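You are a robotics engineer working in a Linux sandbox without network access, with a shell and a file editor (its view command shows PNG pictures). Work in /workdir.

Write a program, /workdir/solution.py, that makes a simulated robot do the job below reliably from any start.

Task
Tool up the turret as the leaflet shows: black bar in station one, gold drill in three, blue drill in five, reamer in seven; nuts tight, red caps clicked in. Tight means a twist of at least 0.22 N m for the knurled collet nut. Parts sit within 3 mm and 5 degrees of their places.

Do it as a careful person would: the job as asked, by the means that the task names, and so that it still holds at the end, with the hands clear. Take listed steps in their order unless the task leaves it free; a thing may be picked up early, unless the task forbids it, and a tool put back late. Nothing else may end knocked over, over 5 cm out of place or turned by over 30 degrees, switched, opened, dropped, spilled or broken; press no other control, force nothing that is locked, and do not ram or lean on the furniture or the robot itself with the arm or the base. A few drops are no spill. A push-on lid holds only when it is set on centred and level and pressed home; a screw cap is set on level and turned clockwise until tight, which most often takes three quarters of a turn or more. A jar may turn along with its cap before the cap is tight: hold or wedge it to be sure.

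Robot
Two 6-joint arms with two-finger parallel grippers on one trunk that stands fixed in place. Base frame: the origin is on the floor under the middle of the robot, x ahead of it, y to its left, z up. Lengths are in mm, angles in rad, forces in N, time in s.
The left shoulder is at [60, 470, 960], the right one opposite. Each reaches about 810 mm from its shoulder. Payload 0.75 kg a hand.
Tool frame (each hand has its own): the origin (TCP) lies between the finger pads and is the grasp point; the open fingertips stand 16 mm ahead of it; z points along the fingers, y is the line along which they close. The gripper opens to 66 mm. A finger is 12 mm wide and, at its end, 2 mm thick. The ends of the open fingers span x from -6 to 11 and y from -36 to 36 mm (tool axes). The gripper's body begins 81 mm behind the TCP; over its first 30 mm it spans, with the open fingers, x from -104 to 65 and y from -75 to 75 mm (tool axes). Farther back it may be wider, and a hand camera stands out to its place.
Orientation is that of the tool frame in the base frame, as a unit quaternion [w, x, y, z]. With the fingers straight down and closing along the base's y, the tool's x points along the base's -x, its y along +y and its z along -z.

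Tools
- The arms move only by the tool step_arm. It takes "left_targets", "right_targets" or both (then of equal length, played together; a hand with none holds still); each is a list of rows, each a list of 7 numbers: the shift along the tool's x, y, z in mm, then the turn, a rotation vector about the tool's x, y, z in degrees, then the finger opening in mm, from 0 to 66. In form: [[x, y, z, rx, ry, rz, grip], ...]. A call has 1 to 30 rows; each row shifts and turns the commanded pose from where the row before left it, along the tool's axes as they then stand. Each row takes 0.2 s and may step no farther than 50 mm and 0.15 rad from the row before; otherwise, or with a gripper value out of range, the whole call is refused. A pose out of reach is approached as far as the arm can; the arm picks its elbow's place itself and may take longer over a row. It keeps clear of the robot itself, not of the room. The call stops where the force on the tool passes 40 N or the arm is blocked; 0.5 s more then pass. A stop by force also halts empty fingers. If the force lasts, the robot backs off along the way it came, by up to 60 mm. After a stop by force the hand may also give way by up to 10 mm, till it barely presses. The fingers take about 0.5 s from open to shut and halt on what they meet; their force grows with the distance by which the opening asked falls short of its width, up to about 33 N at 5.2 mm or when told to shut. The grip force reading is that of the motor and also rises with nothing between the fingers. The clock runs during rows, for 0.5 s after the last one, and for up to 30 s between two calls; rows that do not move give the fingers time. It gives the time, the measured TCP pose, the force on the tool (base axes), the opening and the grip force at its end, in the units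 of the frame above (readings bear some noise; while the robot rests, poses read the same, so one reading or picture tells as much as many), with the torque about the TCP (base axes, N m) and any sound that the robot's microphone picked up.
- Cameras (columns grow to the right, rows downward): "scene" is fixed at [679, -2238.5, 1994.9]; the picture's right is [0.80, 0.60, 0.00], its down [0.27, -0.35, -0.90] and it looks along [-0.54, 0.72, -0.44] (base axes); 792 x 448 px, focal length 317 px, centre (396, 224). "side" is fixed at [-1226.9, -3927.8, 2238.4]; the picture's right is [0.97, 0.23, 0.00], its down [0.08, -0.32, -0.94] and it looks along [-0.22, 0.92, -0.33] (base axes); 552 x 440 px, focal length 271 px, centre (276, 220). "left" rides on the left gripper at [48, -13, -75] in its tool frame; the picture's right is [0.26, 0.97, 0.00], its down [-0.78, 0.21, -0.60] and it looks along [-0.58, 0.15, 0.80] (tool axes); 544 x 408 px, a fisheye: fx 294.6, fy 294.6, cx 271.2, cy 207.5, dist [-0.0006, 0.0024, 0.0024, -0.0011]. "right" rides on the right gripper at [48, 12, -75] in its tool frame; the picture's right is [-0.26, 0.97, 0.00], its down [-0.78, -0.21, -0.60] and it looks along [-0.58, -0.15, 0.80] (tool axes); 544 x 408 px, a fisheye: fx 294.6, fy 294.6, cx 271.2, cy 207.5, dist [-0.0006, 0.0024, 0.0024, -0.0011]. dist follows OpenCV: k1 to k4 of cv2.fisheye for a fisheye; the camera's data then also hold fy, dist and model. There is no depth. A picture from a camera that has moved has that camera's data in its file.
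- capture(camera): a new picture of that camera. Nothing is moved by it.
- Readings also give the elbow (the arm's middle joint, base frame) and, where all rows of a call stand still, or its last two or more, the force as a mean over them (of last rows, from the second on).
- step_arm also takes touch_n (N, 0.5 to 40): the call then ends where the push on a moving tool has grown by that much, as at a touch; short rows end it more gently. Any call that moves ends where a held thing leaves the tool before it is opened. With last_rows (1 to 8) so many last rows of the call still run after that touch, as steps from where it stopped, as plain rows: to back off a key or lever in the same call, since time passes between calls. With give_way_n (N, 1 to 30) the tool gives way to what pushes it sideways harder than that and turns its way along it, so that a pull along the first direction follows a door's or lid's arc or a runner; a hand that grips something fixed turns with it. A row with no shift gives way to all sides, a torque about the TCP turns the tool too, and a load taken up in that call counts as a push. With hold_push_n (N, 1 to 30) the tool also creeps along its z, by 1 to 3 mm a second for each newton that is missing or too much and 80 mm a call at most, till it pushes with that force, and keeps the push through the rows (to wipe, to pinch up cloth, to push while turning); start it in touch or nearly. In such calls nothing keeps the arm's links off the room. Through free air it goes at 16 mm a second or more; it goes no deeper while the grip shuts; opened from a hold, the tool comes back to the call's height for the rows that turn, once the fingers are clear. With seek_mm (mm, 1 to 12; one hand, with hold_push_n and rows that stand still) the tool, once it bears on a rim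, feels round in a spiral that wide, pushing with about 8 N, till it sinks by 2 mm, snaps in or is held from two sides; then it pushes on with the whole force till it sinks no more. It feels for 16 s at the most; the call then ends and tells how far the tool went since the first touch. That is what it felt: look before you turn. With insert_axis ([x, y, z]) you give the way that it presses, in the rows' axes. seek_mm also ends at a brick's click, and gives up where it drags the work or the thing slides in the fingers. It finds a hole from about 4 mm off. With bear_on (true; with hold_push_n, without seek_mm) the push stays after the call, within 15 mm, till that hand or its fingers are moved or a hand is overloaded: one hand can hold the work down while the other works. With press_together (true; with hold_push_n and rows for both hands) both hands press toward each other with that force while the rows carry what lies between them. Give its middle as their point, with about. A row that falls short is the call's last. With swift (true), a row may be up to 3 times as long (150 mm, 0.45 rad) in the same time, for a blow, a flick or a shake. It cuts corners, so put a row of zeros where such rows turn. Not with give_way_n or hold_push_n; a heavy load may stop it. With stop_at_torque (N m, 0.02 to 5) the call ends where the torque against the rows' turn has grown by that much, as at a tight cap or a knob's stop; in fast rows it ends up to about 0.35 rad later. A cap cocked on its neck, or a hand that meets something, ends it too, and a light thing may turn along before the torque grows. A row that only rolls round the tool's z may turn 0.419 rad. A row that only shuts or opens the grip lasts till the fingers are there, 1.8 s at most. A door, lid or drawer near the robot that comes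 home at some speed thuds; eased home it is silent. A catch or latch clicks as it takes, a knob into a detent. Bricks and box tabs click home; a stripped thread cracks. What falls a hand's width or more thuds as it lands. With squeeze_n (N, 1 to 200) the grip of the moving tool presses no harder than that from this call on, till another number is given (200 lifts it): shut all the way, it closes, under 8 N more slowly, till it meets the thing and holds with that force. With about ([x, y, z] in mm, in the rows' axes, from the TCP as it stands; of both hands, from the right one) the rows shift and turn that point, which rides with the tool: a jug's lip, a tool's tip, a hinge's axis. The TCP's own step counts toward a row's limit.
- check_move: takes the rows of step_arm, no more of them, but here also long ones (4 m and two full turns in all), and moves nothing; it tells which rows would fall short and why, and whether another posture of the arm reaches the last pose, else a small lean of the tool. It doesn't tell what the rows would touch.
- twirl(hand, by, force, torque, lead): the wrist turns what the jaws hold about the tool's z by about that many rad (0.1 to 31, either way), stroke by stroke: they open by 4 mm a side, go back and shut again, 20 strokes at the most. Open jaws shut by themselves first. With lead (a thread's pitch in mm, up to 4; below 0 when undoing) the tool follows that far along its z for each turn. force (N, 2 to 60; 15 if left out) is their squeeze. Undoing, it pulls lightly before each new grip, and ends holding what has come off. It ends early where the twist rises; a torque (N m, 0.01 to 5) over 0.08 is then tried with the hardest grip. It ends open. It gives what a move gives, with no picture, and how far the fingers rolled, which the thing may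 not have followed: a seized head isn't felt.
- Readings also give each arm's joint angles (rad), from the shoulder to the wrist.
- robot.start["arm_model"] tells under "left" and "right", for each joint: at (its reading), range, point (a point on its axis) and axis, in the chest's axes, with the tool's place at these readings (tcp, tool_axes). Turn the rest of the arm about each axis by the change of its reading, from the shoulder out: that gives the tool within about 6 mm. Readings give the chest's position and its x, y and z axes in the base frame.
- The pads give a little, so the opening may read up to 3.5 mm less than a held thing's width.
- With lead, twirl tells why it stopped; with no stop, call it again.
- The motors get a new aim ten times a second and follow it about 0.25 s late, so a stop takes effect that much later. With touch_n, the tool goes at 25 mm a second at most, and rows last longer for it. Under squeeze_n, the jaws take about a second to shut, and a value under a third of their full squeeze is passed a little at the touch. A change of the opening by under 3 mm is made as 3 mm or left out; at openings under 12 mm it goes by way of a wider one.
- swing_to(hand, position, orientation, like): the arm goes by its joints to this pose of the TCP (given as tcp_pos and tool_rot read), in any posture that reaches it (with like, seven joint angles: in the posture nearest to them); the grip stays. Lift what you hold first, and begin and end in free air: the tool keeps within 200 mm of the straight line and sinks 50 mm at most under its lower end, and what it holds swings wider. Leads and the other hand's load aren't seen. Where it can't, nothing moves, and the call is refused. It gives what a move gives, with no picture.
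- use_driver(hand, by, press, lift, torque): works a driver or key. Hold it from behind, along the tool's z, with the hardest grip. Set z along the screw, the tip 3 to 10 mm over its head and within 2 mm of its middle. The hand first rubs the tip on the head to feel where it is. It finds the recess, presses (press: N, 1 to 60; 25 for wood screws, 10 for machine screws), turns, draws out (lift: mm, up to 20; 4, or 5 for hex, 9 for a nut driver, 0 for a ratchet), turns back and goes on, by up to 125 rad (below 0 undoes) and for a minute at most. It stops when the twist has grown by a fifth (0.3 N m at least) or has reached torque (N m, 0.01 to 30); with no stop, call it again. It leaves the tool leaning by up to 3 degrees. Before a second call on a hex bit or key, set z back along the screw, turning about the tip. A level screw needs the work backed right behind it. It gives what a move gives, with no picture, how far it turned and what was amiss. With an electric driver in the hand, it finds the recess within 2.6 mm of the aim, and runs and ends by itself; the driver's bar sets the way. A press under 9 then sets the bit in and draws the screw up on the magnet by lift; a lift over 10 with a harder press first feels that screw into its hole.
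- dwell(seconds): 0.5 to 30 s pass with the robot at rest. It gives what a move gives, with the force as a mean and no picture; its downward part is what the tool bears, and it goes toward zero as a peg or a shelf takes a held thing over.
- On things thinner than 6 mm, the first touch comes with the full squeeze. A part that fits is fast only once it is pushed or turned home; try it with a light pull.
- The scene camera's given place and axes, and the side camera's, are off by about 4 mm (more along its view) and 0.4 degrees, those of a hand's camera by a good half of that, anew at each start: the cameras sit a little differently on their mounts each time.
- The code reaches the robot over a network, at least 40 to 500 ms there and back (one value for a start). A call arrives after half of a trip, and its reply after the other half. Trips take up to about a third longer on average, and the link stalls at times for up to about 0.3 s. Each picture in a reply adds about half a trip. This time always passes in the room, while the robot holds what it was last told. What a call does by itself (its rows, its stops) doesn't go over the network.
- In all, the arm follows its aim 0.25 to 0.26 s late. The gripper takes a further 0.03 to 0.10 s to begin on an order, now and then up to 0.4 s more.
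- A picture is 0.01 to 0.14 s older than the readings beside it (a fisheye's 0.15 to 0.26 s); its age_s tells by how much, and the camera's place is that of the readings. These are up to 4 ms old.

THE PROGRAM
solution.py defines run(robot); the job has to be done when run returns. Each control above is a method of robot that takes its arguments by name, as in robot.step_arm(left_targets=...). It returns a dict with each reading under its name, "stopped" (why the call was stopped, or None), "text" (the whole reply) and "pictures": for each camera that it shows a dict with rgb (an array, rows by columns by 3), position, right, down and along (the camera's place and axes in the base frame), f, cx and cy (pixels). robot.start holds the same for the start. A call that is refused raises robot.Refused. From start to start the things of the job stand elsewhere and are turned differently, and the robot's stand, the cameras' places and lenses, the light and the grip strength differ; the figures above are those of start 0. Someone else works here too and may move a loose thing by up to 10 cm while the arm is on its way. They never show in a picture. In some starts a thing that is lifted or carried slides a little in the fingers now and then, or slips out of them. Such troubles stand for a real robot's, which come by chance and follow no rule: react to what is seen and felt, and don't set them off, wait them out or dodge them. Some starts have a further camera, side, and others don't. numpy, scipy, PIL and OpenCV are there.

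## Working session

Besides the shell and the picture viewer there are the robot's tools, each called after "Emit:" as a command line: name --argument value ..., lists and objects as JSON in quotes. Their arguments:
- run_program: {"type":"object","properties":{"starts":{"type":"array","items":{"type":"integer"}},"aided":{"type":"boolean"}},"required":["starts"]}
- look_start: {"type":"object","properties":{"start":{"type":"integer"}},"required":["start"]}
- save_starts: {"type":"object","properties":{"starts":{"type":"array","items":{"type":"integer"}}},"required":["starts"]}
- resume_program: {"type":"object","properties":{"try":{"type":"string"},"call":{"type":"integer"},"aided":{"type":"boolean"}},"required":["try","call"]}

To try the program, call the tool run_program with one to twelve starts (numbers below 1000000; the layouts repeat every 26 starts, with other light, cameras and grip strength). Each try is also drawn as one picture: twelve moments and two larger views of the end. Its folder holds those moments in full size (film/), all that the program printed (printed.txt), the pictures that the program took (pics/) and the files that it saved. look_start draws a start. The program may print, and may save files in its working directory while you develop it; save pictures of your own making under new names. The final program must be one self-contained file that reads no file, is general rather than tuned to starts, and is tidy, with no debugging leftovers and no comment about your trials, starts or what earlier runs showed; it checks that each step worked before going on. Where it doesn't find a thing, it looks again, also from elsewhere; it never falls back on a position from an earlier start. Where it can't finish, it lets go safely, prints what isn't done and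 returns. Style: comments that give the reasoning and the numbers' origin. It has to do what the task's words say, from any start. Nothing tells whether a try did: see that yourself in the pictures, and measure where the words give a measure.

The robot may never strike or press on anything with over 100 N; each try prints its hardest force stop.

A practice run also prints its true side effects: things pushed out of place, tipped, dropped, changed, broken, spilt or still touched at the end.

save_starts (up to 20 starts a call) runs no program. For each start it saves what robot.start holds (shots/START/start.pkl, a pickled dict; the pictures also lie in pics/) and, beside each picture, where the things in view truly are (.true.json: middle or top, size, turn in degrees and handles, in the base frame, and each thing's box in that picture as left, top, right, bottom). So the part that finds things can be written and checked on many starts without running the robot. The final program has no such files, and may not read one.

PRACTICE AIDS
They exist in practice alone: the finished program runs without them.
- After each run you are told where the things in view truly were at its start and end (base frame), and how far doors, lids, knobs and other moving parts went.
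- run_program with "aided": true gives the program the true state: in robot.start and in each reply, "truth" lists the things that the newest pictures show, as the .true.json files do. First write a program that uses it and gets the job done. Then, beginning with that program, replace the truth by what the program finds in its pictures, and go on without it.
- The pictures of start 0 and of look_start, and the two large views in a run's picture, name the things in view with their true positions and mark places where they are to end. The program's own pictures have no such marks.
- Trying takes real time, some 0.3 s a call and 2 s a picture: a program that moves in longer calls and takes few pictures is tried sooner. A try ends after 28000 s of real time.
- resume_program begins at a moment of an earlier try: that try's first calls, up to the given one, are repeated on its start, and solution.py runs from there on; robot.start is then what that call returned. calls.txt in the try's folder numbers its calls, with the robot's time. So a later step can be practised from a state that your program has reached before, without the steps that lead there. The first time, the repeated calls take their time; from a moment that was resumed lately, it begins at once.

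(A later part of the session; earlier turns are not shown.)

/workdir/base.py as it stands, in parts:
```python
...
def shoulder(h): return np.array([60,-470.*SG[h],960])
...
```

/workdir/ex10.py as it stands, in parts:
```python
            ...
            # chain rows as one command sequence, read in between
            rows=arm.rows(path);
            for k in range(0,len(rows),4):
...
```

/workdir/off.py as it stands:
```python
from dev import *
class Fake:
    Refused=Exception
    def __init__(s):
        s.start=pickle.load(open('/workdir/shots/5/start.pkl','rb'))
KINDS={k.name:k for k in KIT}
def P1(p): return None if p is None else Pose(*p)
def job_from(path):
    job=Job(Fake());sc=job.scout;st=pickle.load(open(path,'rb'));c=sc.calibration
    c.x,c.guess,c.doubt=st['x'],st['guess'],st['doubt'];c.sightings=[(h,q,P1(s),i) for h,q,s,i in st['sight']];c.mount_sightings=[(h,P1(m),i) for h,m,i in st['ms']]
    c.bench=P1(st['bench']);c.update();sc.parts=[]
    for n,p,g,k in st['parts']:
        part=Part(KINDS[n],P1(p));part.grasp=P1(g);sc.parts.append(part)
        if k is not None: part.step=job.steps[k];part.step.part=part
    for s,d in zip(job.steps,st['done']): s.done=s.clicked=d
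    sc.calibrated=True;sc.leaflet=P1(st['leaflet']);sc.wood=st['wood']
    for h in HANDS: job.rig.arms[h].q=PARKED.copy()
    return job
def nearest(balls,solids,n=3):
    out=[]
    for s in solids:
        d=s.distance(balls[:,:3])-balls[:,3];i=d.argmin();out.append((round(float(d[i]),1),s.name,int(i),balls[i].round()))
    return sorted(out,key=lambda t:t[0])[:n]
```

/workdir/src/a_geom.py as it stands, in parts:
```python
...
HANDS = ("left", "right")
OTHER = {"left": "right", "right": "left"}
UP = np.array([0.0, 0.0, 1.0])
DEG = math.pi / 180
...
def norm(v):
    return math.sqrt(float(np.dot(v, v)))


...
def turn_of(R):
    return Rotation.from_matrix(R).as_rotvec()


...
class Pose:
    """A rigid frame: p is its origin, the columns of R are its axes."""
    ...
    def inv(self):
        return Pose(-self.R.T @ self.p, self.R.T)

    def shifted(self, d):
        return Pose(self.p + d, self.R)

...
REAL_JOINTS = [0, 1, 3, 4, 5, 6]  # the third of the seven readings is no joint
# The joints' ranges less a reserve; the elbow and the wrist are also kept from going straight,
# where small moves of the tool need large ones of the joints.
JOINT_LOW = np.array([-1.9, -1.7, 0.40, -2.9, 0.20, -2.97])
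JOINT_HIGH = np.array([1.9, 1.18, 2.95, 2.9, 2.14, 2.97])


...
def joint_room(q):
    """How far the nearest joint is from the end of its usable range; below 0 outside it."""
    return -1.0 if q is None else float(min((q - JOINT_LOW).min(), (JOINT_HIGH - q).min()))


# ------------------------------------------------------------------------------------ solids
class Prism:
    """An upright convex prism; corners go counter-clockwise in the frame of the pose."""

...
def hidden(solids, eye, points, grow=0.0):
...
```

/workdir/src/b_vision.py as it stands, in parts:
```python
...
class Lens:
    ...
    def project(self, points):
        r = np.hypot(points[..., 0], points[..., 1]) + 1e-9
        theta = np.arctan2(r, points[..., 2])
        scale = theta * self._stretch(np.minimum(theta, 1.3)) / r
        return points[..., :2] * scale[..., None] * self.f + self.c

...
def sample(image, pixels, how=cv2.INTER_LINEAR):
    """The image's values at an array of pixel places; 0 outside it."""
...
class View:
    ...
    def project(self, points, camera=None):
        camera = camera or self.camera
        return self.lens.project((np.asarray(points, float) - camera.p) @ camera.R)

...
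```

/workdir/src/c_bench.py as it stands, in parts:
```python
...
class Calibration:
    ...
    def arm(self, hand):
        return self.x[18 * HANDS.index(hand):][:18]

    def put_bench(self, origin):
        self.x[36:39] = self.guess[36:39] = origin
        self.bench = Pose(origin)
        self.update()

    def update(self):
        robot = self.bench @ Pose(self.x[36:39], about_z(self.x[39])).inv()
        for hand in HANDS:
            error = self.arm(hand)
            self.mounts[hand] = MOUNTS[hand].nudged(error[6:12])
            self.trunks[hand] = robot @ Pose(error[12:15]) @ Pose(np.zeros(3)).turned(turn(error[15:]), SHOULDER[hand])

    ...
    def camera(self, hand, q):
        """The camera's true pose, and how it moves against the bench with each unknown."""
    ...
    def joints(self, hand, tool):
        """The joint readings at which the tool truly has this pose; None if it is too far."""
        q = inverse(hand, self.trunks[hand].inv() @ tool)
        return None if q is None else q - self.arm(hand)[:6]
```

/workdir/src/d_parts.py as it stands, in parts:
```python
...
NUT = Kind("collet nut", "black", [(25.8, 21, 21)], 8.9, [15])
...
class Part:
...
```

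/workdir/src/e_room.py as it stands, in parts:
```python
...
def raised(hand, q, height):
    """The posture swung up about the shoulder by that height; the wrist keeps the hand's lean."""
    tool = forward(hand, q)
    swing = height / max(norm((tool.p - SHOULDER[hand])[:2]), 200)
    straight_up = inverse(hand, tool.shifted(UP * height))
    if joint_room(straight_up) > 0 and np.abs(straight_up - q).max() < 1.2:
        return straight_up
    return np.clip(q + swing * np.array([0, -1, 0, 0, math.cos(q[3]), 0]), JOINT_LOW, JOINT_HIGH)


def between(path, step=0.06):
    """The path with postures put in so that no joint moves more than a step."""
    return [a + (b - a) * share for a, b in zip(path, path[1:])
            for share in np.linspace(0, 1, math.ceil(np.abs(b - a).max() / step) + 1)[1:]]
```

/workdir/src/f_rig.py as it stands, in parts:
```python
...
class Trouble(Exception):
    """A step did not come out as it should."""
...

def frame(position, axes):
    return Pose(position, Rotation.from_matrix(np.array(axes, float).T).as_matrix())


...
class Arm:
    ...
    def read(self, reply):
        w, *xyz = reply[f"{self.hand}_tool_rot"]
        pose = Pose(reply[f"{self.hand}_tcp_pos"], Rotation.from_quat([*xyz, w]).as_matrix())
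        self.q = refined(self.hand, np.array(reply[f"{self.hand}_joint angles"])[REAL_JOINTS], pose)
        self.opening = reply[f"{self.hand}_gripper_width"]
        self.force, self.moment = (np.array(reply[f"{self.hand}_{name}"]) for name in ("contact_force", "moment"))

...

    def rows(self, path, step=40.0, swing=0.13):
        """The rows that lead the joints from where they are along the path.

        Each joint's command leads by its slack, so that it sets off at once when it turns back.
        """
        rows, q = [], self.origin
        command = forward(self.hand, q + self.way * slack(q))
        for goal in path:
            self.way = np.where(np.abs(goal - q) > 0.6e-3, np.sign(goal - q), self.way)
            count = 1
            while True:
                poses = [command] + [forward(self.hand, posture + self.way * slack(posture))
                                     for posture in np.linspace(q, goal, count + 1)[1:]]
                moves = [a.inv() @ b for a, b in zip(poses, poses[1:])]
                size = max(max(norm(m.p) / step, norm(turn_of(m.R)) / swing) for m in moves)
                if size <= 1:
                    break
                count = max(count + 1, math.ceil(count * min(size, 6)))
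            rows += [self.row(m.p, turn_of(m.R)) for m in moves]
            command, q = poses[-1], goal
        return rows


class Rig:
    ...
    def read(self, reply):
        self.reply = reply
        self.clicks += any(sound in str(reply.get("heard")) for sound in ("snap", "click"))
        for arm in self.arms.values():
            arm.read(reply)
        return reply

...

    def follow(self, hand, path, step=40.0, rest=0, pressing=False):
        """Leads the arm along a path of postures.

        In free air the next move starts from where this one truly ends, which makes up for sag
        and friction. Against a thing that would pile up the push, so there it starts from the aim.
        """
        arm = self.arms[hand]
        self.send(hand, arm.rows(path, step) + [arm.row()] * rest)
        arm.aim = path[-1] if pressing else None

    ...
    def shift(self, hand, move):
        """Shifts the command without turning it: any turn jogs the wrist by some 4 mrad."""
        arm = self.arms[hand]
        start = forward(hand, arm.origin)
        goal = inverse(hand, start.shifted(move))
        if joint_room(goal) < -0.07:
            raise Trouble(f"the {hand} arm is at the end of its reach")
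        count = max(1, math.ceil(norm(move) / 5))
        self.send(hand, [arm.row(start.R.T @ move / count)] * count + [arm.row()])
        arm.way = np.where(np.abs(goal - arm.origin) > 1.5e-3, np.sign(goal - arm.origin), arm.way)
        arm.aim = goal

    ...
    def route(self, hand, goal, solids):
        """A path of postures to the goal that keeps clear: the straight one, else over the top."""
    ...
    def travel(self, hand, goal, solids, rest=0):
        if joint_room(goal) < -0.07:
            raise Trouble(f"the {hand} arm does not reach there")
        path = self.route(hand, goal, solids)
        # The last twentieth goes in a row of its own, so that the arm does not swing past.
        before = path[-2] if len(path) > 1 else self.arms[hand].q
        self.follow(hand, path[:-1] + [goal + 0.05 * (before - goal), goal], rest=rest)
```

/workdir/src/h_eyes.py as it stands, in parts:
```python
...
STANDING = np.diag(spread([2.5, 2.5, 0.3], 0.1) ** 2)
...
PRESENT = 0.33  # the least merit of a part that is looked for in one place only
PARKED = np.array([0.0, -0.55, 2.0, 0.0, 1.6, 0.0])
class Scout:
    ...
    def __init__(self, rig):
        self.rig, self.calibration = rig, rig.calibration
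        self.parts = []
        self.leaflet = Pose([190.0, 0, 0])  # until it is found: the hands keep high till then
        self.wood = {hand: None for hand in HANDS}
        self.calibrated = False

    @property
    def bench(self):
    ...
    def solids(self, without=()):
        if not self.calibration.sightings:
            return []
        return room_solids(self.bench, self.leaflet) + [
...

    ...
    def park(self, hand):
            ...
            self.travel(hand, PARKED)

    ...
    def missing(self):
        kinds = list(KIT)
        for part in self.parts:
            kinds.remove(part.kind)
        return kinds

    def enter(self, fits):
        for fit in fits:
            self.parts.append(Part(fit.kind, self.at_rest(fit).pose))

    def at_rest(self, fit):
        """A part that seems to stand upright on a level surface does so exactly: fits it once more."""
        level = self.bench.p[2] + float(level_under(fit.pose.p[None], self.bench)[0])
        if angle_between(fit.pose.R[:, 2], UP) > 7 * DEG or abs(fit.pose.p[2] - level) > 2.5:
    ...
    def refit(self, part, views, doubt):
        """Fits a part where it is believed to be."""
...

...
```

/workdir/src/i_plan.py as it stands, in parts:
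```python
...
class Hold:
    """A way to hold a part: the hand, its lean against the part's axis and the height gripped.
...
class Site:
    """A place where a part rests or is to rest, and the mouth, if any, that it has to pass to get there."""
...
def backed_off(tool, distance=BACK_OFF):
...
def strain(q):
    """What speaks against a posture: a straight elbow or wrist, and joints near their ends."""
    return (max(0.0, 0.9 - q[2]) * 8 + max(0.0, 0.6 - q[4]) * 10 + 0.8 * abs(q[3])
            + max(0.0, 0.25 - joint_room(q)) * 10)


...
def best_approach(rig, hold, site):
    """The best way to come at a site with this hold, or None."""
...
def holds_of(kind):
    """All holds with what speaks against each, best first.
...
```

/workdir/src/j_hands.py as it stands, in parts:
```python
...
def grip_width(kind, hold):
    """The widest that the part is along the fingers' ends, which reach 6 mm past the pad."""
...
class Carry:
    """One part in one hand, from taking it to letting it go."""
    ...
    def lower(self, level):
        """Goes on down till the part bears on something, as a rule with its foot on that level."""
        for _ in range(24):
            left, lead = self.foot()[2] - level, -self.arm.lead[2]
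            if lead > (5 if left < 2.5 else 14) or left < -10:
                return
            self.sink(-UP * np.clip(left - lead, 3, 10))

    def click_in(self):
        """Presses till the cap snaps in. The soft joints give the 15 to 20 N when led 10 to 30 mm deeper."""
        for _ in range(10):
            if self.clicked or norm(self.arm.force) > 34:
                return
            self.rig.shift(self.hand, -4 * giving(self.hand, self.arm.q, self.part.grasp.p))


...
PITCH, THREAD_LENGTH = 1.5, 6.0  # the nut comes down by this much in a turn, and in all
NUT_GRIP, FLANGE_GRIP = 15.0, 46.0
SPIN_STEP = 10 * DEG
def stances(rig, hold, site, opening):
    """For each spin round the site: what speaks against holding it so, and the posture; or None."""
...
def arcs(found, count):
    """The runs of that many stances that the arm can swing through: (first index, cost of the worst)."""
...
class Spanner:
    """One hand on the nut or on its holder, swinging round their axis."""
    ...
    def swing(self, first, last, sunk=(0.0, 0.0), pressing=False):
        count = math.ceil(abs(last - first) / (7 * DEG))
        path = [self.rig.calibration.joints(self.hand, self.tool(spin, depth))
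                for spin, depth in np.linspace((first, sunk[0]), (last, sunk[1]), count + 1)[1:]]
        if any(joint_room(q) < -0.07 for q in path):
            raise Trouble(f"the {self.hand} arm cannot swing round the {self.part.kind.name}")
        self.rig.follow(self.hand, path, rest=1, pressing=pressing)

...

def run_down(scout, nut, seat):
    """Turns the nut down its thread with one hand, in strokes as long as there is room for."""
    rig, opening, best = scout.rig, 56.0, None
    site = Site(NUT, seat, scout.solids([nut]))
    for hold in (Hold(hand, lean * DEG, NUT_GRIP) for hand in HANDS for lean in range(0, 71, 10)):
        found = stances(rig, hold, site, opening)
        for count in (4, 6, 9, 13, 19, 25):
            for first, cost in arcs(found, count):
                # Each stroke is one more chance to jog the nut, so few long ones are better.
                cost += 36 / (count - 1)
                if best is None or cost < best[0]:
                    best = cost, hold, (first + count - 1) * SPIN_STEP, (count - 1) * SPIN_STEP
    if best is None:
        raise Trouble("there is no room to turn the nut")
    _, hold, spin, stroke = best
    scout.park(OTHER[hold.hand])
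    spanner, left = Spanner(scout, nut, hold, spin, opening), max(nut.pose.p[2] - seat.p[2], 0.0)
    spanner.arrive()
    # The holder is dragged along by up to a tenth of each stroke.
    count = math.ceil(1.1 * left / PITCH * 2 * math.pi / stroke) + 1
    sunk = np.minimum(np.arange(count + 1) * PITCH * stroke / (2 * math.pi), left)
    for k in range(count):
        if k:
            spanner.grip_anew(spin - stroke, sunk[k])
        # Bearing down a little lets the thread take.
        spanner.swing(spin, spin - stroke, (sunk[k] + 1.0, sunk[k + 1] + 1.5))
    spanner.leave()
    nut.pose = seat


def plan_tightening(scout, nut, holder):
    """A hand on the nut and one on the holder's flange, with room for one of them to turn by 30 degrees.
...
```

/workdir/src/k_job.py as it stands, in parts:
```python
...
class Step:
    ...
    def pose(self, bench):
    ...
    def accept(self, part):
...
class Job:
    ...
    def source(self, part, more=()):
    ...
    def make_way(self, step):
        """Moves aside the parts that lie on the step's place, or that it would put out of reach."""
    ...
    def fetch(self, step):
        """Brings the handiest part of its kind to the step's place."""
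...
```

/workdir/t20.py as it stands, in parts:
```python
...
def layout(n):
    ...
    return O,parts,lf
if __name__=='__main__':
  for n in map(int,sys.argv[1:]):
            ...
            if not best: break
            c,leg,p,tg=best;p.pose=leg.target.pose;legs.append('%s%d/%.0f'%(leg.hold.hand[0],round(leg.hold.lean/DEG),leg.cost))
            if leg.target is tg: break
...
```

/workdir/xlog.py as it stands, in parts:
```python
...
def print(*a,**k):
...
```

```bash
cd /workdir && python3 - <<'E'
import re
def sub(f,a,b,n=1):
    s=open(f).read();assert s.count(a)>=1,(f,a);
    if n==1: assert s.count(a)==1,(f,a,s.count(a))
    open(f,'w').write(s.replace(a,b))
sub('src/a_geom.py','''# The joints' ranges less a reserve; the elbow and the wrist are also kept from going straight,
# where small moves of the tool need large ones of the joints.
JOINT_LOW = np.array([-1.9, -1.7, 0.40, -2.9, 0.20, -2.97])
JOINT_HIGH = np.array([1.9, 1.18, 2.95, 2.9, 2.14, 2.97])
''','''# Plans keep within the joints' ranges less a reserve, which is for the corrections on the way. The
# elbow and the wrist also keep from going straight, where a small move needs a large one of a joint.
JOINT_LOW = np.array([-1.9, -1.7, 0.55, -2.9, 0.20, -2.97])
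JOINT_HIGH = np.array([1.9, 1.18, 2.95, 2.9, 2.14, 2.97])
JOINT_RESERVE = np.array([0.07, 0.07, 0.25, 0.07, 0.07, 0.07])
''')
sub('src/a_geom.py','''    return -1.0 if q is None else float(min((q - JOINT_LOW).min(), (JOINT_HIGH - q).min()))
''','''    return -1.0 if q is None else float(min((q - JOINT_LOW).min(), (JOINT_HIGH - q).min()))


def beyond_reserve(q):
    return q is None or bool(((q < JOINT_LOW - JOINT_RESERVE) | (q > JOINT_HIGH + JOINT_RESERVE)).any())
''')
sub('src/f_rig.py','any(joint_room(q) < -0.07 for q in path)','any(map(beyond_reserve, path))')
sub('src/j_hands.py','any(joint_room(q) < -0.07 for q in path)','any(map(beyond_reserve, path))')
sub('src/f_rig.py','joint_room(goal) < -0.07','beyond_reserve(goal)',2)
sub('src/e_room.py','if joint_room(straight_up) > 0 and np.abs(straight_up - q).max() < 1.2:','if joint_room(straight_up) > 0 and straight_up[2] > 0.8 and np.abs(straight_up - q).max() < 1.2:')
sub('src/e_room.py','''    """The posture swung up about the shoulder by that height; the wrist keeps the hand's lean."""''','''    """The posture that much higher: straight up, or where that would stretch the arm, about the shoulder."""''')
sub('src/f_rig.py','''def frame(position, axes):''','''def pace(q):
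    """The longest row, in mm. A stretched arm magnifies its joints' drag into a force reading of
    27 N at rest; at full speed that would pass the 40 N at which a move is stopped."""
    return float(np.clip(45 * (q[2] - 0.45), 10, 40))


def frame(position, axes):''')
sub('src/f_rig.py','def rows(self, path, step=40.0, swing=0.13):','def rows(self, path):')
sub('src/f_rig.py','''                size = max(max(norm(m.p) / step, norm(turn_of(m.R)) / swing) for m in moves)''','''                size = max(max(norm(m.p) / min(pace(q), pace(goal)), norm(turn_of(m.R)) / 0.13) for m in moves)''')
sub('src/f_rig.py','def follow(self, hand, path, step=40.0, rest=0, pressing=False):','def follow(self, hand, path, rest=0, pressing=False):')
sub('src/f_rig.py','arm.rows(path, step)','arm.rows(path)')
sub('src/f_rig.py','''        path = self.route(hand, goal, solids)
        # The last twentieth goes in a row of its own, so that the arm does not swing past.
        before = path[-2] if len(path) > 1 else self.arms[hand].q
        self.follow(hand, path[:-1] + [goal + 0.05 * (before - goal), goal], rest=rest)''','''        path = [self.arms[hand].q] + self.route(hand, goal, solids)
        # The last twentieth goes in a row of its own, so that the arm does not swing past.
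        self.follow(hand, between(path[:-1] + [goal + 0.05 * (path[-2] - goal), goal], 0.5), rest=rest)''')
sub('src/h_eyes.py','''        for part in self.parts:
            if part.pose and not part.step:
                evidence = sample(view.backdrop.evidence, view.project(part.pose(part.kind.core)) / 2, cv2.INTER_NEAREST)
                if (evidence < 0).mean() > 0.7:
                    # Steel on a steel rack looks bare too, but there its colour is still right.
                    fit = self.refit(part, [view], STANDING)
                    if fit.agrees < PRESENT and fit.coloured < 0.3:
                        raise Trouble(f"a {part.kind.name} has been moved")''','''        for part in self.parts:
            if part.step or not part.pose or any(norm(part.middle - spot) < 10 for spot in self.looked_into):
                continue
            core = part.pose(part.kind.core)
            bare = sample(view.backdrop.evidence, view.project(core) / 2, cv2.INTER_NEAREST) < 0
            if bare.mean() > 0.7 and (bare & ~hidden(self.solids([part]), view.camera.p, core)).mean() > 0.7:
                # Steel on a steel rack looks bare too, but there its colour is still right.
                fit = self.refit(part, [view], STANDING)
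                if fit.agrees < PRESENT and fit.coloured < 0.3:
                    self.looked_into.append(part.middle)
                    raise Trouble(f"a {part.kind.name} has been moved")''')
sub('src/h_eyes.py','''        self.calibrated = False
''','''        self.calibrated = False
        self.looked_into = []  # the places from which a part has seemed to be gone
''')
sub('src/j_hands.py','''            if lead > (5 if left < 2.5 else 14) or left < -10:
                return''','''            # Short of its level, a lead alone may be the friction of a stretched arm.
            stuck = lead > 26 or (lead > 12 and self.arm.force[2] > 14)
            if stuck or (left < 2.5 and lead > 5) or left < -10:
                return''')
sub('src/j_hands.py','if self.clicked or norm(self.arm.force) > 34:','if self.clicked or norm(self.arm.force) > 36:')
E
grep -n "def between" -A4 src/e_room.py
cat > dry.py <<'E'
from off import *
from t20 import layout
import t20
OUT=[]
def tag(k): return k.name.split()[0][:3]+k.name.split()[-1][:1]
def fake_move(self,part,leg):
    self.carry=Carry(self.scout,part,leg.hold);self.carry.site=leg.target;self.rig.clicks+=1
    rig=self.rig;h=leg.hold.hand;sc=self.scout
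    for hh in HANDS: rig.arms[hh].q=PARKED.copy()
    note=''
    try:
        tool=leg.hold.tool(leg.source.pose,leg.taking.spin);rig.arms[h].opening=leg.taking.opening
        q=rig.calibration.joints(h,backed_off(tool));rig.route(h,q,sc.solids())
        part.grasp=tool.inv()@leg.source.pose;part.pose=None;rig.arms[h].load=part;rig.arms[h].opening=grip_width(part.kind,leg.hold)
        rig.arms[h].q=rig.calibration.joints(h,tool.shifted(UP*leg.source.lift));ap=leg.target.options[leg.hold.key]
        tool=leg.hold.tool(leg.target.pose,ap.spin);rig.route(h,rig.calibration.joints(h,tool.shifted(UP*leg.target.lift)),sc.solids())
        rig.arms[h].load=None;part.pose=leg.target.pose;rig.arms[h].opening=ap.opening;rig.arms[h].q=rig.calibration.joints(h,backed_off(tool));rig.route(h,PARKED,sc.solids())
    except Trouble as t: note='!route'
    rig.arms[h].load=None;part.pose=leg.target.pose;rig.arms[h].q=PARKED.copy()
    OUT.append('%s%d/%.0f%s'%(h[0],round(leg.hold.lean/DEG),leg.cost,note))
Job.move=fake_move
old_aside=Job.set_aside
def aside(self,part):
    OUT.append('[aside '+tag(part.kind));r=old_aside(self,part);OUT.append('%s]'%('' if r else 'FAILED'));return r
Job.set_aside=aside
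def dry(n,jit=0):
    O,parts,lf=layout(n);job=Job(Fake());sc=job.scout;c=sc.calibration;c.put_bench(O);c.sightings=[1]
    rs=np.random.default_rng(jit)
    if jit:
        c.x[:36]=rs.normal(size=36)*np.r_[c.ARM_DOUBT,c.ARM_DOUBT]*.8;c.update()
    sc.parts=[Part(KINDS[p.kind.name],Pose(p.pose.p,p.pose.R)) for p in parts];sc.leaflet=Pose(lf.p,lf.R);t0=time.time();OUT.clear();B=sc.bench;rig=job.rig
    for h in HANDS: rig.arms[h].q=PARKED.copy()
    for st in job.steps:
        OUT.append(' '+tag(st.kind)+str(st.number)+':')
        try:
            job.make_way(st);p=job.fetch(st)
        except Trouble as t:
            p=next((p for p in job.loose if p.kind is st.kind),None)
            OUT.append('NONE' if p else 'absent')
            if p is None: p=Part(st.kind,None);sc.parts.append(p)
            else:
                for nm,site in (('src',job.source(p)),('dst',st.site(B,sc.solids([p])))):
                    print('   ',st,t,nm,site.pose.p-O,'lift',site.lift,['%s%d/%.0f'%(h.hand[0],round(h.lean/DEG),a.cost) for c,h in holds_of(p.kind) for a in [best_approach(rig,h,site)] if a])
            p.pose=st.pose(B)
        st.accept(p);st.done=True
        if st.kind is NUT:
            seat=st.pose(B).shifted(-UP*THREAD_LENGTH);r=plan_run_down(sc,p,seat);p.pose=seat
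            OUT.append('RUN:'+('%s%d/%d/%.0f'%(r[1].hand[0],round(r[1].lean/DEG),round(r[3]/DEG),r[0]) if r else 'NONE'))
            r=plan_tightening(sc,p,st.into.part)
            OUT.append('TIGHT:'+(','.join('%s%s%d@%d'%(tag(s.part.kind)[-1],s.hand[0],round(s.hold.lean/DEG),round(s.spin/DEG)) for s in r) if r else 'NONE'))
    print(n,O[:2],'%.0fs'%(time.time()-t0),' '.join(OUT).replace(': ',':'),flush=True)
    return job
if __name__=='__main__':
    for a in sys.argv[1:]: dry(*map(int,a.split(':')))
E
python3 - <<'E'
s=open('/workdir/src/j_hands.py').read()
a=s.index('def run_down(');b=s.index('    scout.park(OTHER[hold.hand])\n    spanner, left')
s=s[:a]+'''def plan_run_down(scout, nut, seat):
    """The cost, hold, first spin and length of the best strokes for turning the nut; or None."""
    site, best = Site(NUT, seat, scout.solids([nut])), None
    for hold in (Hold(hand, lean * DEG, NUT_GRIP) for hand in HANDS for lean in range(0, 71, 10)):
        found = stances(scout.rig, hold, site, NUT_OPENING)
        for count in (4, 6, 9, 13, 19, 25):
            for first, cost in arcs(found, count):
                # Each stroke is one more chance to jog the nut, so few long ones are better.
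                cost += 36 / (count - 1)
                if best is None or cost < best[0]:
                    best = cost, hold, (first + count - 1) * SPIN_STEP, (count - 1) * SPIN_STEP
    return best


def run_down(scout, nut, seat):
    """Turns the nut down its thread with one hand."""
    plan = plan_run_down(scout, nut, seat)
    if plan is None:
        raise Trouble("there is no room to turn the nut")
    _, hold, spin, stroke = plan
'''+s[b:]
s=s.replace('Spanner(scout, nut, hold, spin, opening)','Spanner(scout, nut, hold, spin, NUT_OPENING)').replace('NUT_GRIP, FLANGE_GRIP = 15.0, 46.0','NUT_GRIP, NUT_OPENING, FLANGE_GRIP = 15.0, 56.0, 46.0')
open('/workdir/src/j_hands.py','w').write(s)
E
export OMP_NUM_THREADS=1 OPENBLAS_NUM_THREADS=1; (timeout 560 python3 dry.py 0 1 2 3 4 5 6 7 8 9 10 11 12 > v/dry1.txt 2>&1 &  timeout 560 python3 dry.py 13 14 15 16 17 18 19 20 21 22 23 24 25 > v/dry2.txt 2>&1; wait); cat v/dry1.txt v/dry2.txt
```

```text
81:def between(path, step=0.06):
82-    """The path with postures put in so that no joint moves more than a step."""
83-    return [a + (b - a) * share for a, b in zip(path, path[1:])
84-            for share in np.linspace(0, 1, math.ceil(np.abs(b - a).max() / step) + 1)[1:]]
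0 [445. -80.] 8s  redc2:r20/1  redc4:r20/1  redc6:absent  redc8:absent  colh7:l30/0  colh3:l50/6  sprc7:r30/0  sprc3:r30/1  rear7:r30/0  gold3:r30/1  coln7:r30/0 RUN:l30/120/3 TIGHT:nr20@100,hl70@300  coln3:r20/1 RUN:r30/240/5 TIGHT:nl50@320,hr70@120  borh5:r30/3  borh1:l30/0  reds5:r30/0  reds1:r30/1  blud5:r30/0  blab1:r30/1
1 [445.  20.] 9s  redc2:r30/1  redc4:r30/0  redc6:r50/7  redc8:r30/4  colh7:l20/1  colh3:l30/1  sprc7:l30/1  sprc3:r20/1  rear7:r40/2  gold3:r20/1  coln7:l20/1 RUN:l0/240/2 TIGHT:nr40@70,hl60@240  coln3:l40/1 RUN:r30/180/4 TIGHT:nl30@320,hr70@100  borh5:l30/0  borh1:l20/1  reds5:l30/0  reds1:r20/1  blud5:r40/1  blab1:r30/1
    the collet nut of station 3 there is no way to fetch it src [  1. 137.   0.] lift 82.0 []
    the collet nut of station 3 there is no way to fetch it dst [  0. -83.  98.] lift 112.0 ['r30/0', 'r20/0', 'r40/1', 'r10/0', 'r50/1', 'r60/1', 'r70/1', 'r80/1', 'r90/3', 'r0/0', 'r-10/0', 'r-20/0', 'r-30/0', 'r-40/1', 'r-50/1', 'r-60/1', 'r-70/1', 'r-80/2']
2 [ 495. -130.] 15s  redc2:r30/0  redc4:r50/5  redc6:absent  redc8:absent  colh7:l40/1  colh3:l40/5 r20/1  sprc7:r30/0  sprc3:r30/1  rear7:r30/0  gold3:r30/1  coln7:r30/0 RUN:r30/120/4 TIGHT:nr30@100,hl70@300  coln3:NONE RUN:r30/240/4 TIGHT:NONE  borh5:r30/0  borh1:l40/2  reds5:r30/0  reds1:r30/1  blud5:r30/0  blab1:r30/1
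    the boring holder of station 5 there is no way to fetch it src [-105.  279.    0.] lift 22.0 ['l30/0', 'l20/0', 'l40/0', 'l10/0', 'l50/0', 'l60/1', 'l70/1', 'l80/1', 'l0/0', 'l-10/0', 'l-20/0', 'l-30/0', 'l-40/0', 'l-50/0', 'l-60/1', 'l-70/2', 'l-80/10']
    the boring holder of station 5 there is no way to fetch it dst [83.  -0.  25.5] lift 62.0 []
    the reducing sleeve of station 5 there is no way to fetch it src [ 190. -210.    0.] lift 22.0 ['r50/16']
    the reducing sleeve of station 5 there is no way to fetch it dst [83.  -0.  66.5] lift 52.0 []
3 [545.  20.] 9s  redc2:l30/1  redc4:r40/2  redc6:r30/1 l30/1  redc8:absent  colh7:l30/0  colh3:l50/5  sprc7:r60/8  sprc3:r40/4  rear7:r60/8  gold3:r30/0  coln7:l30/0 RUN:l30/120/4 TIGHT:hl60@250,nr60@70  coln3:l60/5 RUN:r30/80/5 TIGHT:hr70@60,nl50@290  borh5:NONE  borh1:r30/0  reds5:NONE  reds1:r30/0  blud5:r30/0 l50/6  blab1:r30/0
4 [445. -80.] 10s  redc2:r30/0  redc4:r30/1  redc6:r20/1  redc8:absent  colh7:l40/2  colh3:l60/7  sprc7:r40/4  sprc3:r10/1  rear7:r30/0  gold3:r30/1  coln7:l30/0 RUN:l30/120/3 TIGHT:nr20@100,hl70@300  coln3:l60/6 RUN:r30/240/5 TIGHT:nl50@320,hr70@120  borh5:l30/0 r30/0  borh1:l30/0  reds5:r20/1  reds1:l30/0  blud5:r30/0  blab1:r30/1
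5 [495.  20.] 12s  redc2:l30/0  redc4:r30/0  redc6:r30/2 l30/0  redc8:r20/6 r30/0  colh7:l20/1  colh3:l40/2  sprc7:r50/4  sprc3:r40/5  rear7:r50/3  gold3:r30/0  coln7:l30/1 RUN:l0/240/3 TIGHT:hl60@250,nr50@70  coln3:l40/2 RUN:r30/120/3 TIGHT:nl40@320,hr70@90  borh5:l30/5  borh1:l40/3  reds5:l40/2  reds1:r30/0  blud5:r30/0 l40/1  blab1:r30/0
6 [445.  20.] 9s  redc2:r20/1  redc4:r30/0  redc6:r10/1 l20/1  redc8:absent  colh7:l60/3  colh3:absent  sprc7:r40/2  sprc3:r10/1  rear7:r40/2  gold3:r20/1  coln7:l20/1 RUN:l0/240/2 TIGHT:nr40@70,hl60@240  coln3:r30/1 RUN:r30/180/4 TIGHT:nl30@320,hr70@100  borh5:l30/0  borh1:l30/1  reds5:l40/4  reds1:r30/1  blud5:r40/1  blab1:r30/1
    the spring collet of station 3 there is no way to fetch it src [ 137. -174.    0.] lift 22.0 []
    the spring collet of station 3 there is no way to fetch it dst [  0. -83.  76.] lift 47.0 ['l30/0', 'r30/0', 'r20/1', 'l40/0', 'r40/1', 'l50/1', 'r50/1', 'l60/1', 'r60/1', 'l70/1', 'r70/1', 'l80/2', 'r80/2', 'r90/3', 'l-20/4', 'r-20/1', 'l-30/0', 'r-30/0', 'l-40/1', 'r-40/1', 'l-50/1', 'r-50/1', 'l-60/1', 'r-60/1', 'l-70/2', 'r-70/1', 'l-80/3', 'r-80/2']
    the reducing sleeve of station 1 there is no way to fetch it src [152. -53.   0.] lift 22.0 []
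    the reducing sleeve of station 1 there is no way to fetch it dst [-83.    0.   66.5] lift 52.0 ['l30/0', 'r30/0', 'l20/0', 'r20/4', 'l40/1', 'r40/1', 'l10/0', 'l50/1', 'r50/1', 'l60/1', 'r60/1', 'l70/1', 'r70/1', 'l80/1', 'r80/2', 'l90/2', 'r90/2', 'l0/0', 'l-10/0', 'l-20/0', 'r-20/3', 'l-30/0', 'r-30/0', 'l-40/1', 'r-40/1', 'l-50/1', 'r-50/1', 'l-60/1', 'r-60/1', 'l-70/1', 'r-70/1', 'l-80/1', 'r-80/2']
7 [495.  70.] 11s  redc2:r20/1  redc4:r30/8  redc6:absent  redc8:absent  colh7:l20/1  colh3:l30/0  sprc7:l20/1  sprc3:NONE  rear7:r60/8  gold3:r30/0  coln7:l30/1 RUN:l0/240/2 TIGHT:hl60@240,nr60@70  coln3:l30/1 RUN:r30/80/5 TIGHT:nl30@320,hr70@90  borh5:l30/0  borh1:r30/0  reds5:l30/1  reds1:NONE  blud5:r30/0 l30/1  blab1:r30/0
8 [445. 120.] 13s  redc2:r30/0  redc4:l30/1  redc6:l20/1  redc8:absent  colh7:l30/1  colh3:l30/1  sprc7:l40/5  sprc3:r30/1  rear7:r30/1 l30/0  gold3:r30/0  coln7:l30/1 RUN:l0/240/2 TIGHT:hl60@230,nr70@50  coln3:l30/1 RUN:l30/120/4 TIGHT:nl30@290,hr70@90  borh5:[aside reds l30/2 ] l20/1  borh1:l20/1  reds5:l30/0  reds1:r30/1  blud5:r30/1 l30/0  blab1:r30/1
    the reducing sleeve of station 1 there is no way to fetch it src [165. -58.   0.] lift 22.0 []
    the reducing sleeve of station 1 there is no way to fetch it dst [-83.    0.   66.5] lift 52.0 ['l30/0', 'r30/0', 'l20/0', 'r20/0', 'l40/1', 'r40/1', 'l10/0', 'r10/3', 'l50/1', 'r50/1', 'l60/1', 'r60/1', 'l70/1', 'r70/1', 'l80/1', 'r80/1', 'l90/2', 'r90/2', 'l0/3', 'l-10/0', 'r-10/2', 'l-20/0', 'r-20/0', 'l-30/0', 'r-30/0', 'l-40/1', 'r-40/1', 'l-50/1', 'r-50/1', 'l-60/1', 'r-60/1', 'l-70/1', 'r-70/1', 'l-80/1', 'r-80/1']
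9 [495.  20.] 12s  redc2:l30/0  redc4:r30/0  redc6:r30/3 l30/0  redc8:absent  colh7:l30/1  colh3:l40/2  sprc7:r50/4  sprc3:absent  rear7:r50/3  gold3:r30/0  coln7:l30/1 RUN:l0/240/3 TIGHT:hl60@250,nr50@70  coln3:l30/1 r30/0 RUN:r30/120/3 TIGHT:nl40@320,hr70@90  borh5:l30/5  borh1:l20/1  reds5:r30/2 l40/2  reds1:NONE  blud5:r30/0 l40/1  blab1:r30/0
    the reducing sleeve of station 1 there is no way to fetch it src [142.  32.   0.] lift 22.0 []
    the reducing sleeve of station 1 there is no way to fetch it dst [-83.    0.   66.5] lift 52.0 ['l30/0', 'r30/0', 'l20/0', 'r20/0', 'l40/1', 'r40/1', 'l10/0', 'r10/3', 'l50/1', 'r50/1', 'l60/1', 'r60/1', 'l70/1', 'r70/1', 'l80/1', 'r80/1', 'l90/2', 'r90/2', 'l0/3', 'l-10/0', 'r-10/2', 'l-20/0', 'r-20/0', 'l-30/0', 'r-30/0', 'l-40/1', 'r-40/1', 'l-50/1', 'r-50/1', 'l-60/1', 'r-60/1', 'l-70/1', 'r-70/1', 'l-80/1', 'r-80/1']
10 [495.  20.] 13s  redc2:l30/0  redc4:r30/0  redc6:absent  redc8:absent  colh7:l20/1  colh3:l40/2  sprc7:r50/4  sprc3:absent  rear7:r50/3  gold3:r30/0  coln7:l30/1 RUN:l0/240/3 TIGHT:hl60@250,nr50@70  coln3:l40/4 RUN:r30/120/3 TIGHT:nl40@320,hr70@90  borh5:l30/5  borh1:l80/7!route  reds5:r40/3 l40/2  reds1:NONE  blud5:r30/0 l40/1  blab1:r30/0
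11 [445.  20.] 8s  redc2:r20/1  redc4:r40/8  redc6:absent  redc8:absent  colh7:l30/1  colh3:l30/0  sprc7:r40/1  sprc3:r10/1  rear7:r40/2  gold3:r20/1  coln7:l30/1 RUN:l0/240/2 TIGHT:nr40@70,hl60@240  coln3:r30/1 RUN:r30/180/4 TIGHT:nl30@320,hr70@100  borh5:l30/0  borh1:l30/1  reds5:r30/5  reds1:r20/1  blud5:r40/1  blab1:r30/1
12 [495. -80.] 7s  redc2:r30/1  redc4:r20/1  redc6:r20/2 r30/1  redc8:absent  colh7:l30/0  colh3:r30/2  sprc7:r30/0  sprc3:r10/5  rear7:r30/0  gold3:r20/1  coln7:l30/0 RUN:l30/80/5 TIGHT:nr30@80,hl70@300  coln3:r30/1 RUN:r30/180/4 TIGHT:NONE  borh5:r30/0  borh1:l30/0  reds5:r30/0  reds1:l30/0  blud5:r30/0  blab1:r20/1
    the collet holder of station 3 there is no way to fetch it src [112.61 116.9    9.09] lift 47.0 []
    the collet holder of station 3 there is no way to fetch it dst [  0.  -83.   25.5] lift 62.0 ['r30/0', 'r20/0', 'l40/1', 'r40/1', 'r10/1', 'l50/1', 'r50/1', 'l60/1', 'r60/1', 'l30/5', 'r30/0', 'l70/4', 'r70/2', 'r20/0', 'l40/1', 'r40/1', 'r80/3', 'r10/1', 'l50/1', 'r50/1', 'r90/13', 'l60/2', 'r60/1', 'r70/3', 'r-10/1', 'r-20/0', 'l-30/4', 'r-30/0', 'l-40/0', 'r-40/1', 'r-10/0', 'l-50/1', 'r-50/1', 'r-20/0', 'l-60/2', 'r-60/1', 'l-30/4', 'r-30/0', 'l-70/11', 'r-70/1', 'l-40/1', 'r-40/1', 'l-50/1', 'r-50/1', 'l-60/3', 'r-60/1']
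13 [495.  20.] 15s  redc2:l30/0  redc4:r30/0  redc6:absent  redc8:absent  colh7:l20/1  colh3:NONE  sprc7:r50/3  sprc3:r20/1  rear7:r50/3  gold3:r30/0  coln7:l30/1 RUN:l0/240/3 TIGHT:hl60@250,nr50@70  coln3:l40/2 RUN:r30/120/3 TIGHT:nl40@320,hr70@90  borh5:l30/5  borh1:l20/1  reds5:r20/1 l40/2  reds1:r30/1  blud5:r30/0 l40/1  blab1:r30/0
14 [495. -80.] 9s  redc2:r30/1  redc4:r20/1  redc6:r0/7 r30/0  redc8:absent  colh7:l30/0  colh3:l30/2 r20/1  sprc7:r30/0  sprc3:r30/1  rear7:r30/0  gold3:r20/1  coln7:l30/0 RUN:l30/80/5 TIGHT:nr30@80,hl60@270  coln3:r30/1 RUN:r30/180/4 TIGHT:NONE  borh5:l30/1 r30/0  borh1:l30/0  reds5:r30/0  reds1:r30/1  blud5:r30/0  blab1:r20/1
15 [445. 120.] 9s  redc2:r30/1  redc4:l30/1  redc6:absent  redc8:absent  colh7:l20/1  colh3:l20/1  sprc7:l30/4  sprc3:r30/0  rear7:r30/1 l30/0  gold3:r30/0  coln7:l30/1 RUN:l0/240/2 TIGHT:hl60@230,nr70@50  coln3:l30/1 RUN:l30/120/4 TIGHT:nl30@290,hr70@90  borh5:l30/1  borh1:l30/1  reds5:l20/1  reds1:r30/1  blud5:r30/1 l30/0  blab1:r30/1
16 [445. -30.] 8s  redc2:r30/1  redc4:r30/1  redc6:absent  redc8:absent  colh7:l30/1  colh3:l40/2  sprc7:r30/0  sprc3:r20/1  rear7:r30/0  gold3:r30/1  coln7:l30/1 RUN:l0/240/2 TIGHT:nr30@80,hl70@300  coln3:r20/1 RUN:r30/180/4 TIGHT:nl40@320,hr70@120  borh5:l30/1 r30/0  borh1:l20/1  reds5:r30/0  reds1:r20/1  blud5:r30/0  blab1:r30/1
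17 [495. -80.] 7s  redc2:r30/1  redc4:r30/1  redc6:r30/1  redc8:r10/1  colh7:l40/2  colh3:r50/8  sprc7:r30/0  sprc3:r10/1  rear7:r30/0  gold3:r20/1  coln7:l30/0 RUN:l30/80/5 TIGHT:nr30@80,hl70@300  coln3:r20/1 RUN:r30/180/4 TIGHT:NONE  borh5:l30/1 r30/0  borh1:l30/0  reds5:r30/0  reds1:absent  blud5:r30/0  blab1:r20/1
18 [495.  20.] 9s  redc2:l30/0  redc4:r30/0  redc6:r30/1 l30/0  redc8:absent  colh7:l20/1  colh3:r30/1  sprc7:r50/4  sprc3:r20/6  rear7:r50/3  gold3:r30/0  coln7:l30/1 RUN:l0/240/3 TIGHT:hl60@250,nr50@70  coln3:l40/3 RUN:r30/120/3 TIGHT:nl40@320,hr70@90  borh5:l30/5  borh1:l30/1  reds5:l40/2  reds1:r30/1  blud5:r30/0 l40/1  blab1:r30/0
    the collet nut of station 3 there is no way to fetch it src [237. 245.   0.] lift 22.0 []
    the collet nut of station 3 there is no way to fetch it dst [  0. -83.  98.] lift 112.0 ['r30/0', 'r20/0', 'r40/1', 'r10/0', 'l50/4', 'r50/1', 'l60/3', 'r60/1', 'l70/3', 'r70/1', 'l80/5', 'r80/1', 'r90/3', 'r-10/0', 'r-20/0', 'r-30/0', 'r-40/1', 'l-50/3', 'r-50/1', 'l-60/3', 'r-60/1', 'r-70/1', 'r-80/2']
19 [495. -30.] 9s  redc2:r30/1  redc4:r30/0  redc6:l30/1  redc8:absent  colh7:l30/0  colh3:l50/5  sprc7:r40/1  sprc3:r10/3  rear7:r40/1  gold3:r20/1  coln7:l30/0 RUN:l30/120/3 TIGHT:nr40@80,hl70@300  coln3:NONE RUN:r30/180/3 TIGHT:hr70@70,nl50@290  borh5:l30/0 r30/4  borh1:l30/1  reds5:r30/4  reds1:r20/1  blud5:r40/1  blab1:r20/1
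20 [495. -30.] 7s  redc2:r30/1  redc4:r30/1  redc6:absent  redc8:absent  colh7:l30/0  colh3:l50/5  sprc7:r40/1  sprc3:r20/1  rear7:r40/1  gold3:r20/1  coln7:l30/0 RUN:l30/120/3 TIGHT:nr40@80,hl70@300  coln3:r30/1 RUN:r30/180/3 TIGHT:hr70@70,nl50@290  borh5:r30/3  borh1:l30/0  reds5:r30/5  reds1:r20/1  blud5:r40/1  blab1:r20/1
21 [445.  20.] 12s  redc2:r30/1  redc4:r20/1  redc6:absent  redc8:absent  colh7:l30/1  colh3:l30/0  sprc7:r40/2  sprc3:r20/1  rear7:r40/2  gold3:r20/1  coln7:l30/1 RUN:l0/240/2 TIGHT:nr40@70,hl60@240  coln3:r10/1 RUN:r30/180/4 TIGHT:nl30@320,hr70@100  borh5:l30/0  borh1:l20/1  reds5:r30/5  reds1:r20/1  blud5:r40/1  blab1:r30/1
22 [495. -30.] 15s  redc2:r30/1  redc4:r30/1  redc6:r10/2 l30/0  redc8:absent  colh7:l30/0  colh3:l50/7  sprc7:r40/1  sprc3:r30/1  rear7:r40/1  gold3:r20/1  coln7:l30/0 RUN:l30/120/3 TIGHT:nr40@80,hl60@260  coln3:l30/2 r20/1 RUN:r30/180/3 TIGHT:hr70@70,nl50@290  borh5:l30/1 r30/4  borh1:l140/6 l30/1  reds5:r30/4  reds1:l30/0  blud5:r40/1  blab1:r20/1
23 [495. -30.] 9s  redc2:r30/1  redc4:r30/0  redc6:r40/2  redc8:r10/1 r30/0  colh7:l20/1  colh3:l50/5  sprc7:r30/4  sprc3:absent  rear7:r40/1  gold3:r20/1  coln7:l30/0 RUN:l30/120/3 TIGHT:nr40@80,hl60@260  coln3:l50/6 RUN:r30/180/3 TIGHT:hr70@70,nl50@290  borh5:l30/0 r30/4  borh1:l30/1  reds5:r30/4  reds1:l30/1  blud5:r40/1  blab1:r20/1
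24 [495.  20.] 15s  redc2:l30/1  redc4:r30/0  redc6:r50/8  redc8:absent  colh7:l20/1  colh3:r30/0  sprc7:l30/1  sprc3:r30/0  rear7:[aside borh l40/6 ] r50/3  gold3:r30/0  coln7:l30/1 RUN:l0/240/3 TIGHT:hl60@250,nr50@70  coln3:l40/2 RUN:r30/120/3 TIGHT:nl40@320,hr70@90  borh5:l30/5  borh1:l-150/21 l40/2  reds5:r20/1 l40/2  reds1:r40/3  blud5:r30/0 l40/1  blab1:r30/0
25 [495. -30.] 9s  redc2:r30/1  redc4:r30/0  redc6:r40/4  redc8:absent  colh7:l30/0  colh3:absent  sprc7:r40/8  sprc3:r20/3  rear7:r40/1  gold3:r20/1  coln7:l30/0 RUN:l30/120/3 TIGHT:nr40@80,hl70@300  coln3:r40/4 RUN:r30/180/3 TIGHT:hr70@70,nl50@290  borh5:r30/4  borh1:l30/2  reds5:r30/4  reds1:l30/1  blud5:r40/1  blab1:r20/1
```

```bash
cd /workdir && python3 - <<'E'
def sub(f,a,b):
    s=open(f).read();assert s.count(a)==1,(f,a,s.count(a));open(f,'w').write(s.replace(a,b))
sub('src/a_geom.py','[-1.9, -1.7, 0.55,','[-1.9, -1.7, 0.38,')
sub('src/a_geom.py','[0.07, 0.07, 0.25,','[0.07, 0.07, 0.15,')
sub('src/i_plan.py','''    return (max(0.0, 0.9 - q[2]) * 8 + max(0.0, 0.6 - q[4]) * 10 + 0.8 * abs(q[3])''','''    return (max(0.0, 0.9 - q[2]) * 8 + max(0.0, 0.58 - q[2]) * 25 + max(0.0, 0.6 - q[4]) * 10 + 0.8 * abs(q[3])''')
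E
export OMP_NUM_THREADS=1 OPENBLAS_NUM_THREADS=1; (timeout 560 python3 dry.py 2 3 7 9 10 > v/dry1.txt 2>&1 &  timeout 560 python3 dry.py 12 13 14 17 19 24 > v/dry2.txt 2>&1; wait); cat v/dry1.txt v/dry2.txt | grep -v dst | cut -c1-520
```

```text
    the collet nut of station 3 there is no way to fetch it src [  1. 137.   0.] lift 82.0 []
2 [ 495. -130.] 15s  redc2:r30/0  redc4:r50/5  redc6:absent  redc8:absent  colh7:l40/1  colh3:l40/5 r20/1  sprc7:r30/0  sprc3:r30/1  rear7:r30/0  gold3:r30/1  coln7:r30/0 RUN:r30/120/4 TIGHT:nr30@100,hl70@300  coln3:NONE RUN:r30/240/4 TIGHT:NONE  borh5:r30/0  borh1:l40/2  reds5:r30/0  reds1:r30/1  blud5:r30/0  blab1:r30/1
    the boring holder of station 5 there is no way to fetch it src [-105.  279.    0.] lift 22.0 ['l30/0', 'l20/0', 'l40/0', 'l10/0', 'l50/0', 'l60/1', 'l70/1', 'l80/1', 'l0/0', 'l-10/0', 'l-20/0', 'l-30/0', 'l-40/0', 'l-50/0', 'l-60/1', 'l-70/2', 'l-80/10']
3 [545.  20.] 11s  redc2:l30/1  redc4:r40/2  redc6:r30/1 l30/1  redc8:absent  colh7:l30/0  colh3:l50/5  sprc7:r50/8  sprc3:r40/4  rear7:r60/8  gold3:r30/0  coln7:l30/0 RUN:l30/120/4 TIGHT:hl60@250,nr60@70  coln3:l50/4 RUN:r30/80/5 TIGHT:hr70@60,nl50@290  borh5:NONE  borh1:r30/0  reds5:r30/0 l40/12  reds1:r50/18  blud5:r30/0 l50/6  blab1:r30/0
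    the spring collet of station 3 there is no way to fetch it src [ 137. -174.    0.] lift 22.0 []
    the reducing sleeve of station 1 there is no way to fetch it src [152. -53.   0.] lift 22.0 []
7 [495.  70.] 11s  redc2:r20/1  redc4:r30/7  redc6:absent  redc8:absent  colh7:l20/1  colh3:l30/0  sprc7:l20/1  sprc3:NONE  rear7:r60/8  gold3:r30/0  coln7:l30/1 RUN:l0/240/2 TIGHT:hl60@240,nr60@70  coln3:l30/1 RUN:r30/80/5 TIGHT:nl30@320,hr70@90  borh5:l30/0  borh1:r30/0  reds5:l30/1  reds1:NONE  blud5:r30/0 l30/1  blab1:r30/0
    the reducing sleeve of station 1 there is no way to fetch it src [165. -58.   0.] lift 22.0 []
9 [495.  20.] 11s  redc2:l30/0  redc4:r30/0  redc6:r30/3 l30/0  redc8:absent  colh7:l30/1  colh3:l40/2  sprc7:r50/4  sprc3:absent  rear7:r50/3  gold3:r30/0  coln7:l30/1 RUN:l0/240/3 TIGHT:hl60@250,nr50@70  coln3:l30/1 r30/0 RUN:r30/120/3 TIGHT:nl40@320,hr70@90  borh5:l30/4  borh1:l20/1  reds5:r40/10  reds1:NONE  blud5:r40/7  blab1:r30/0
    the reducing sleeve of station 1 there is no way to fetch it src [142.  32.   0.] lift 22.0 []
10 [495.  20.] 12s  redc2:l30/0  redc4:r30/0  redc6:absent  redc8:absent  colh7:l20/1  colh3:l40/2  sprc7:r50/4  sprc3:absent  rear7:r50/3  gold3:r30/0  coln7:l30/1 RUN:l0/240/3 TIGHT:hl60@250,nr50@70  coln3:l40/4 RUN:r30/120/3 TIGHT:nl40@320,hr70@90  borh5:l30/4  borh1:l80/7!route  reds5:r40/11  reds1:NONE  blud5:r40/7  blab1:r30/0
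12 [495. -80.] 7s  redc2:r30/1  redc4:r20/1  redc6:r20/2 r30/1  redc8:absent  colh7:l30/0  colh3:r30/2  sprc7:r30/0  sprc3:r10/4  rear7:r30/0  gold3:r20/1  coln7:l30/0 RUN:l30/80/5 TIGHT:nr30@80,hl70@300  coln3:r30/1 RUN:r30/180/4 TIGHT:NONE  borh5:r30/0  borh1:l30/0  reds5:r30/0  reds1:l30/0  blud5:r30/0  blab1:r20/1
    the collet holder of station 3 there is no way to fetch it src [112.61 116.9    9.09] lift 47.0 []
13 [495.  20.] 15s  redc2:l30/0  redc4:r30/0  redc6:absent  redc8:absent  colh7:l20/1  colh3:NONE  sprc7:r50/3  sprc3:r20/1  rear7:r50/3  gold3:r30/0  coln7:l30/1 RUN:l0/240/3 TIGHT:hl60@250,nr50@70  coln3:l40/2 RUN:r30/120/3 TIGHT:nl40@320,hr70@90  borh5:l30/4  borh1:l20/1  reds5:r20/1 l40/2  reds1:r30/1  blud5:r40/7  blab1:r30/0
14 [495. -80.] 9s  redc2:r30/1  redc4:r20/1  redc6:r0/7 r30/0  redc8:absent  colh7:l30/0  colh3:l30/2 r20/1  sprc7:r30/0  sprc3:r30/1  rear7:r30/0  gold3:r20/1  coln7:l30/0 RUN:l30/80/5 TIGHT:nr30@80,hl60@270  coln3:r30/1 RUN:r30/180/4 TIGHT:NONE  borh5:l30/1 r30/0  borh1:l30/0  reds5:r30/0  reds1:r30/1  blud5:r30/0  blab1:r20/1
17 [495. -80.] 8s  redc2:r30/1  redc4:r30/1  redc6:r30/1  redc8:r10/1  colh7:l40/2  colh3:r50/8  sprc7:r30/0  sprc3:r10/1  rear7:r30/0  gold3:r20/1  coln7:l30/0 RUN:l30/80/5 TIGHT:nr30@80,hl70@300  coln3:r20/1 RUN:r30/180/4 TIGHT:NONE  borh5:l30/1 r30/0  borh1:l30/0  reds5:r30/0  reds1:absent  blud5:r30/0  blab1:r20/1
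    the collet nut of station 3 there is no way to fetch it src [237. 245.   0.] lift 22.0 []
19 [495. -30.] 9s  redc2:r30/1  redc4:r30/0  redc6:l30/1  redc8:absent  colh7:l30/0  colh3:l50/5  sprc7:r40/1  sprc3:r10/3  rear7:r40/1  gold3:r20/1  coln7:l30/0 RUN:l30/120/3 TIGHT:nr40@80,hl70@300  coln3:NONE RUN:r30/180/3 TIGHT:hr70@70,nl50@290  borh5:l30/0 r30/2  borh1:l30/1  reds5:r30/3  reds1:r20/1  blud5:r40/1  blab1:r20/1
24 [495.  20.] 14s  redc2:l30/1  redc4:r30/0  redc6:r50/8  redc8:absent  colh7:l20/1  colh3:r30/0  sprc7:l30/1  sprc3:r30/0  rear7:[aside borh l40/6 ] r50/3  gold3:r30/0  coln7:l30/1 RUN:l0/240/3 TIGHT:hl60@250,nr50@70  coln3:l40/2 RUN:r30/120/3 TIGHT:nl40@320,hr70@90  borh5:l30/4  borh1:l-150/21 l40/2  reds5:r20/1 l40/2  reds1:r40/3  blud5:r40/7  blab1:r30/0
```

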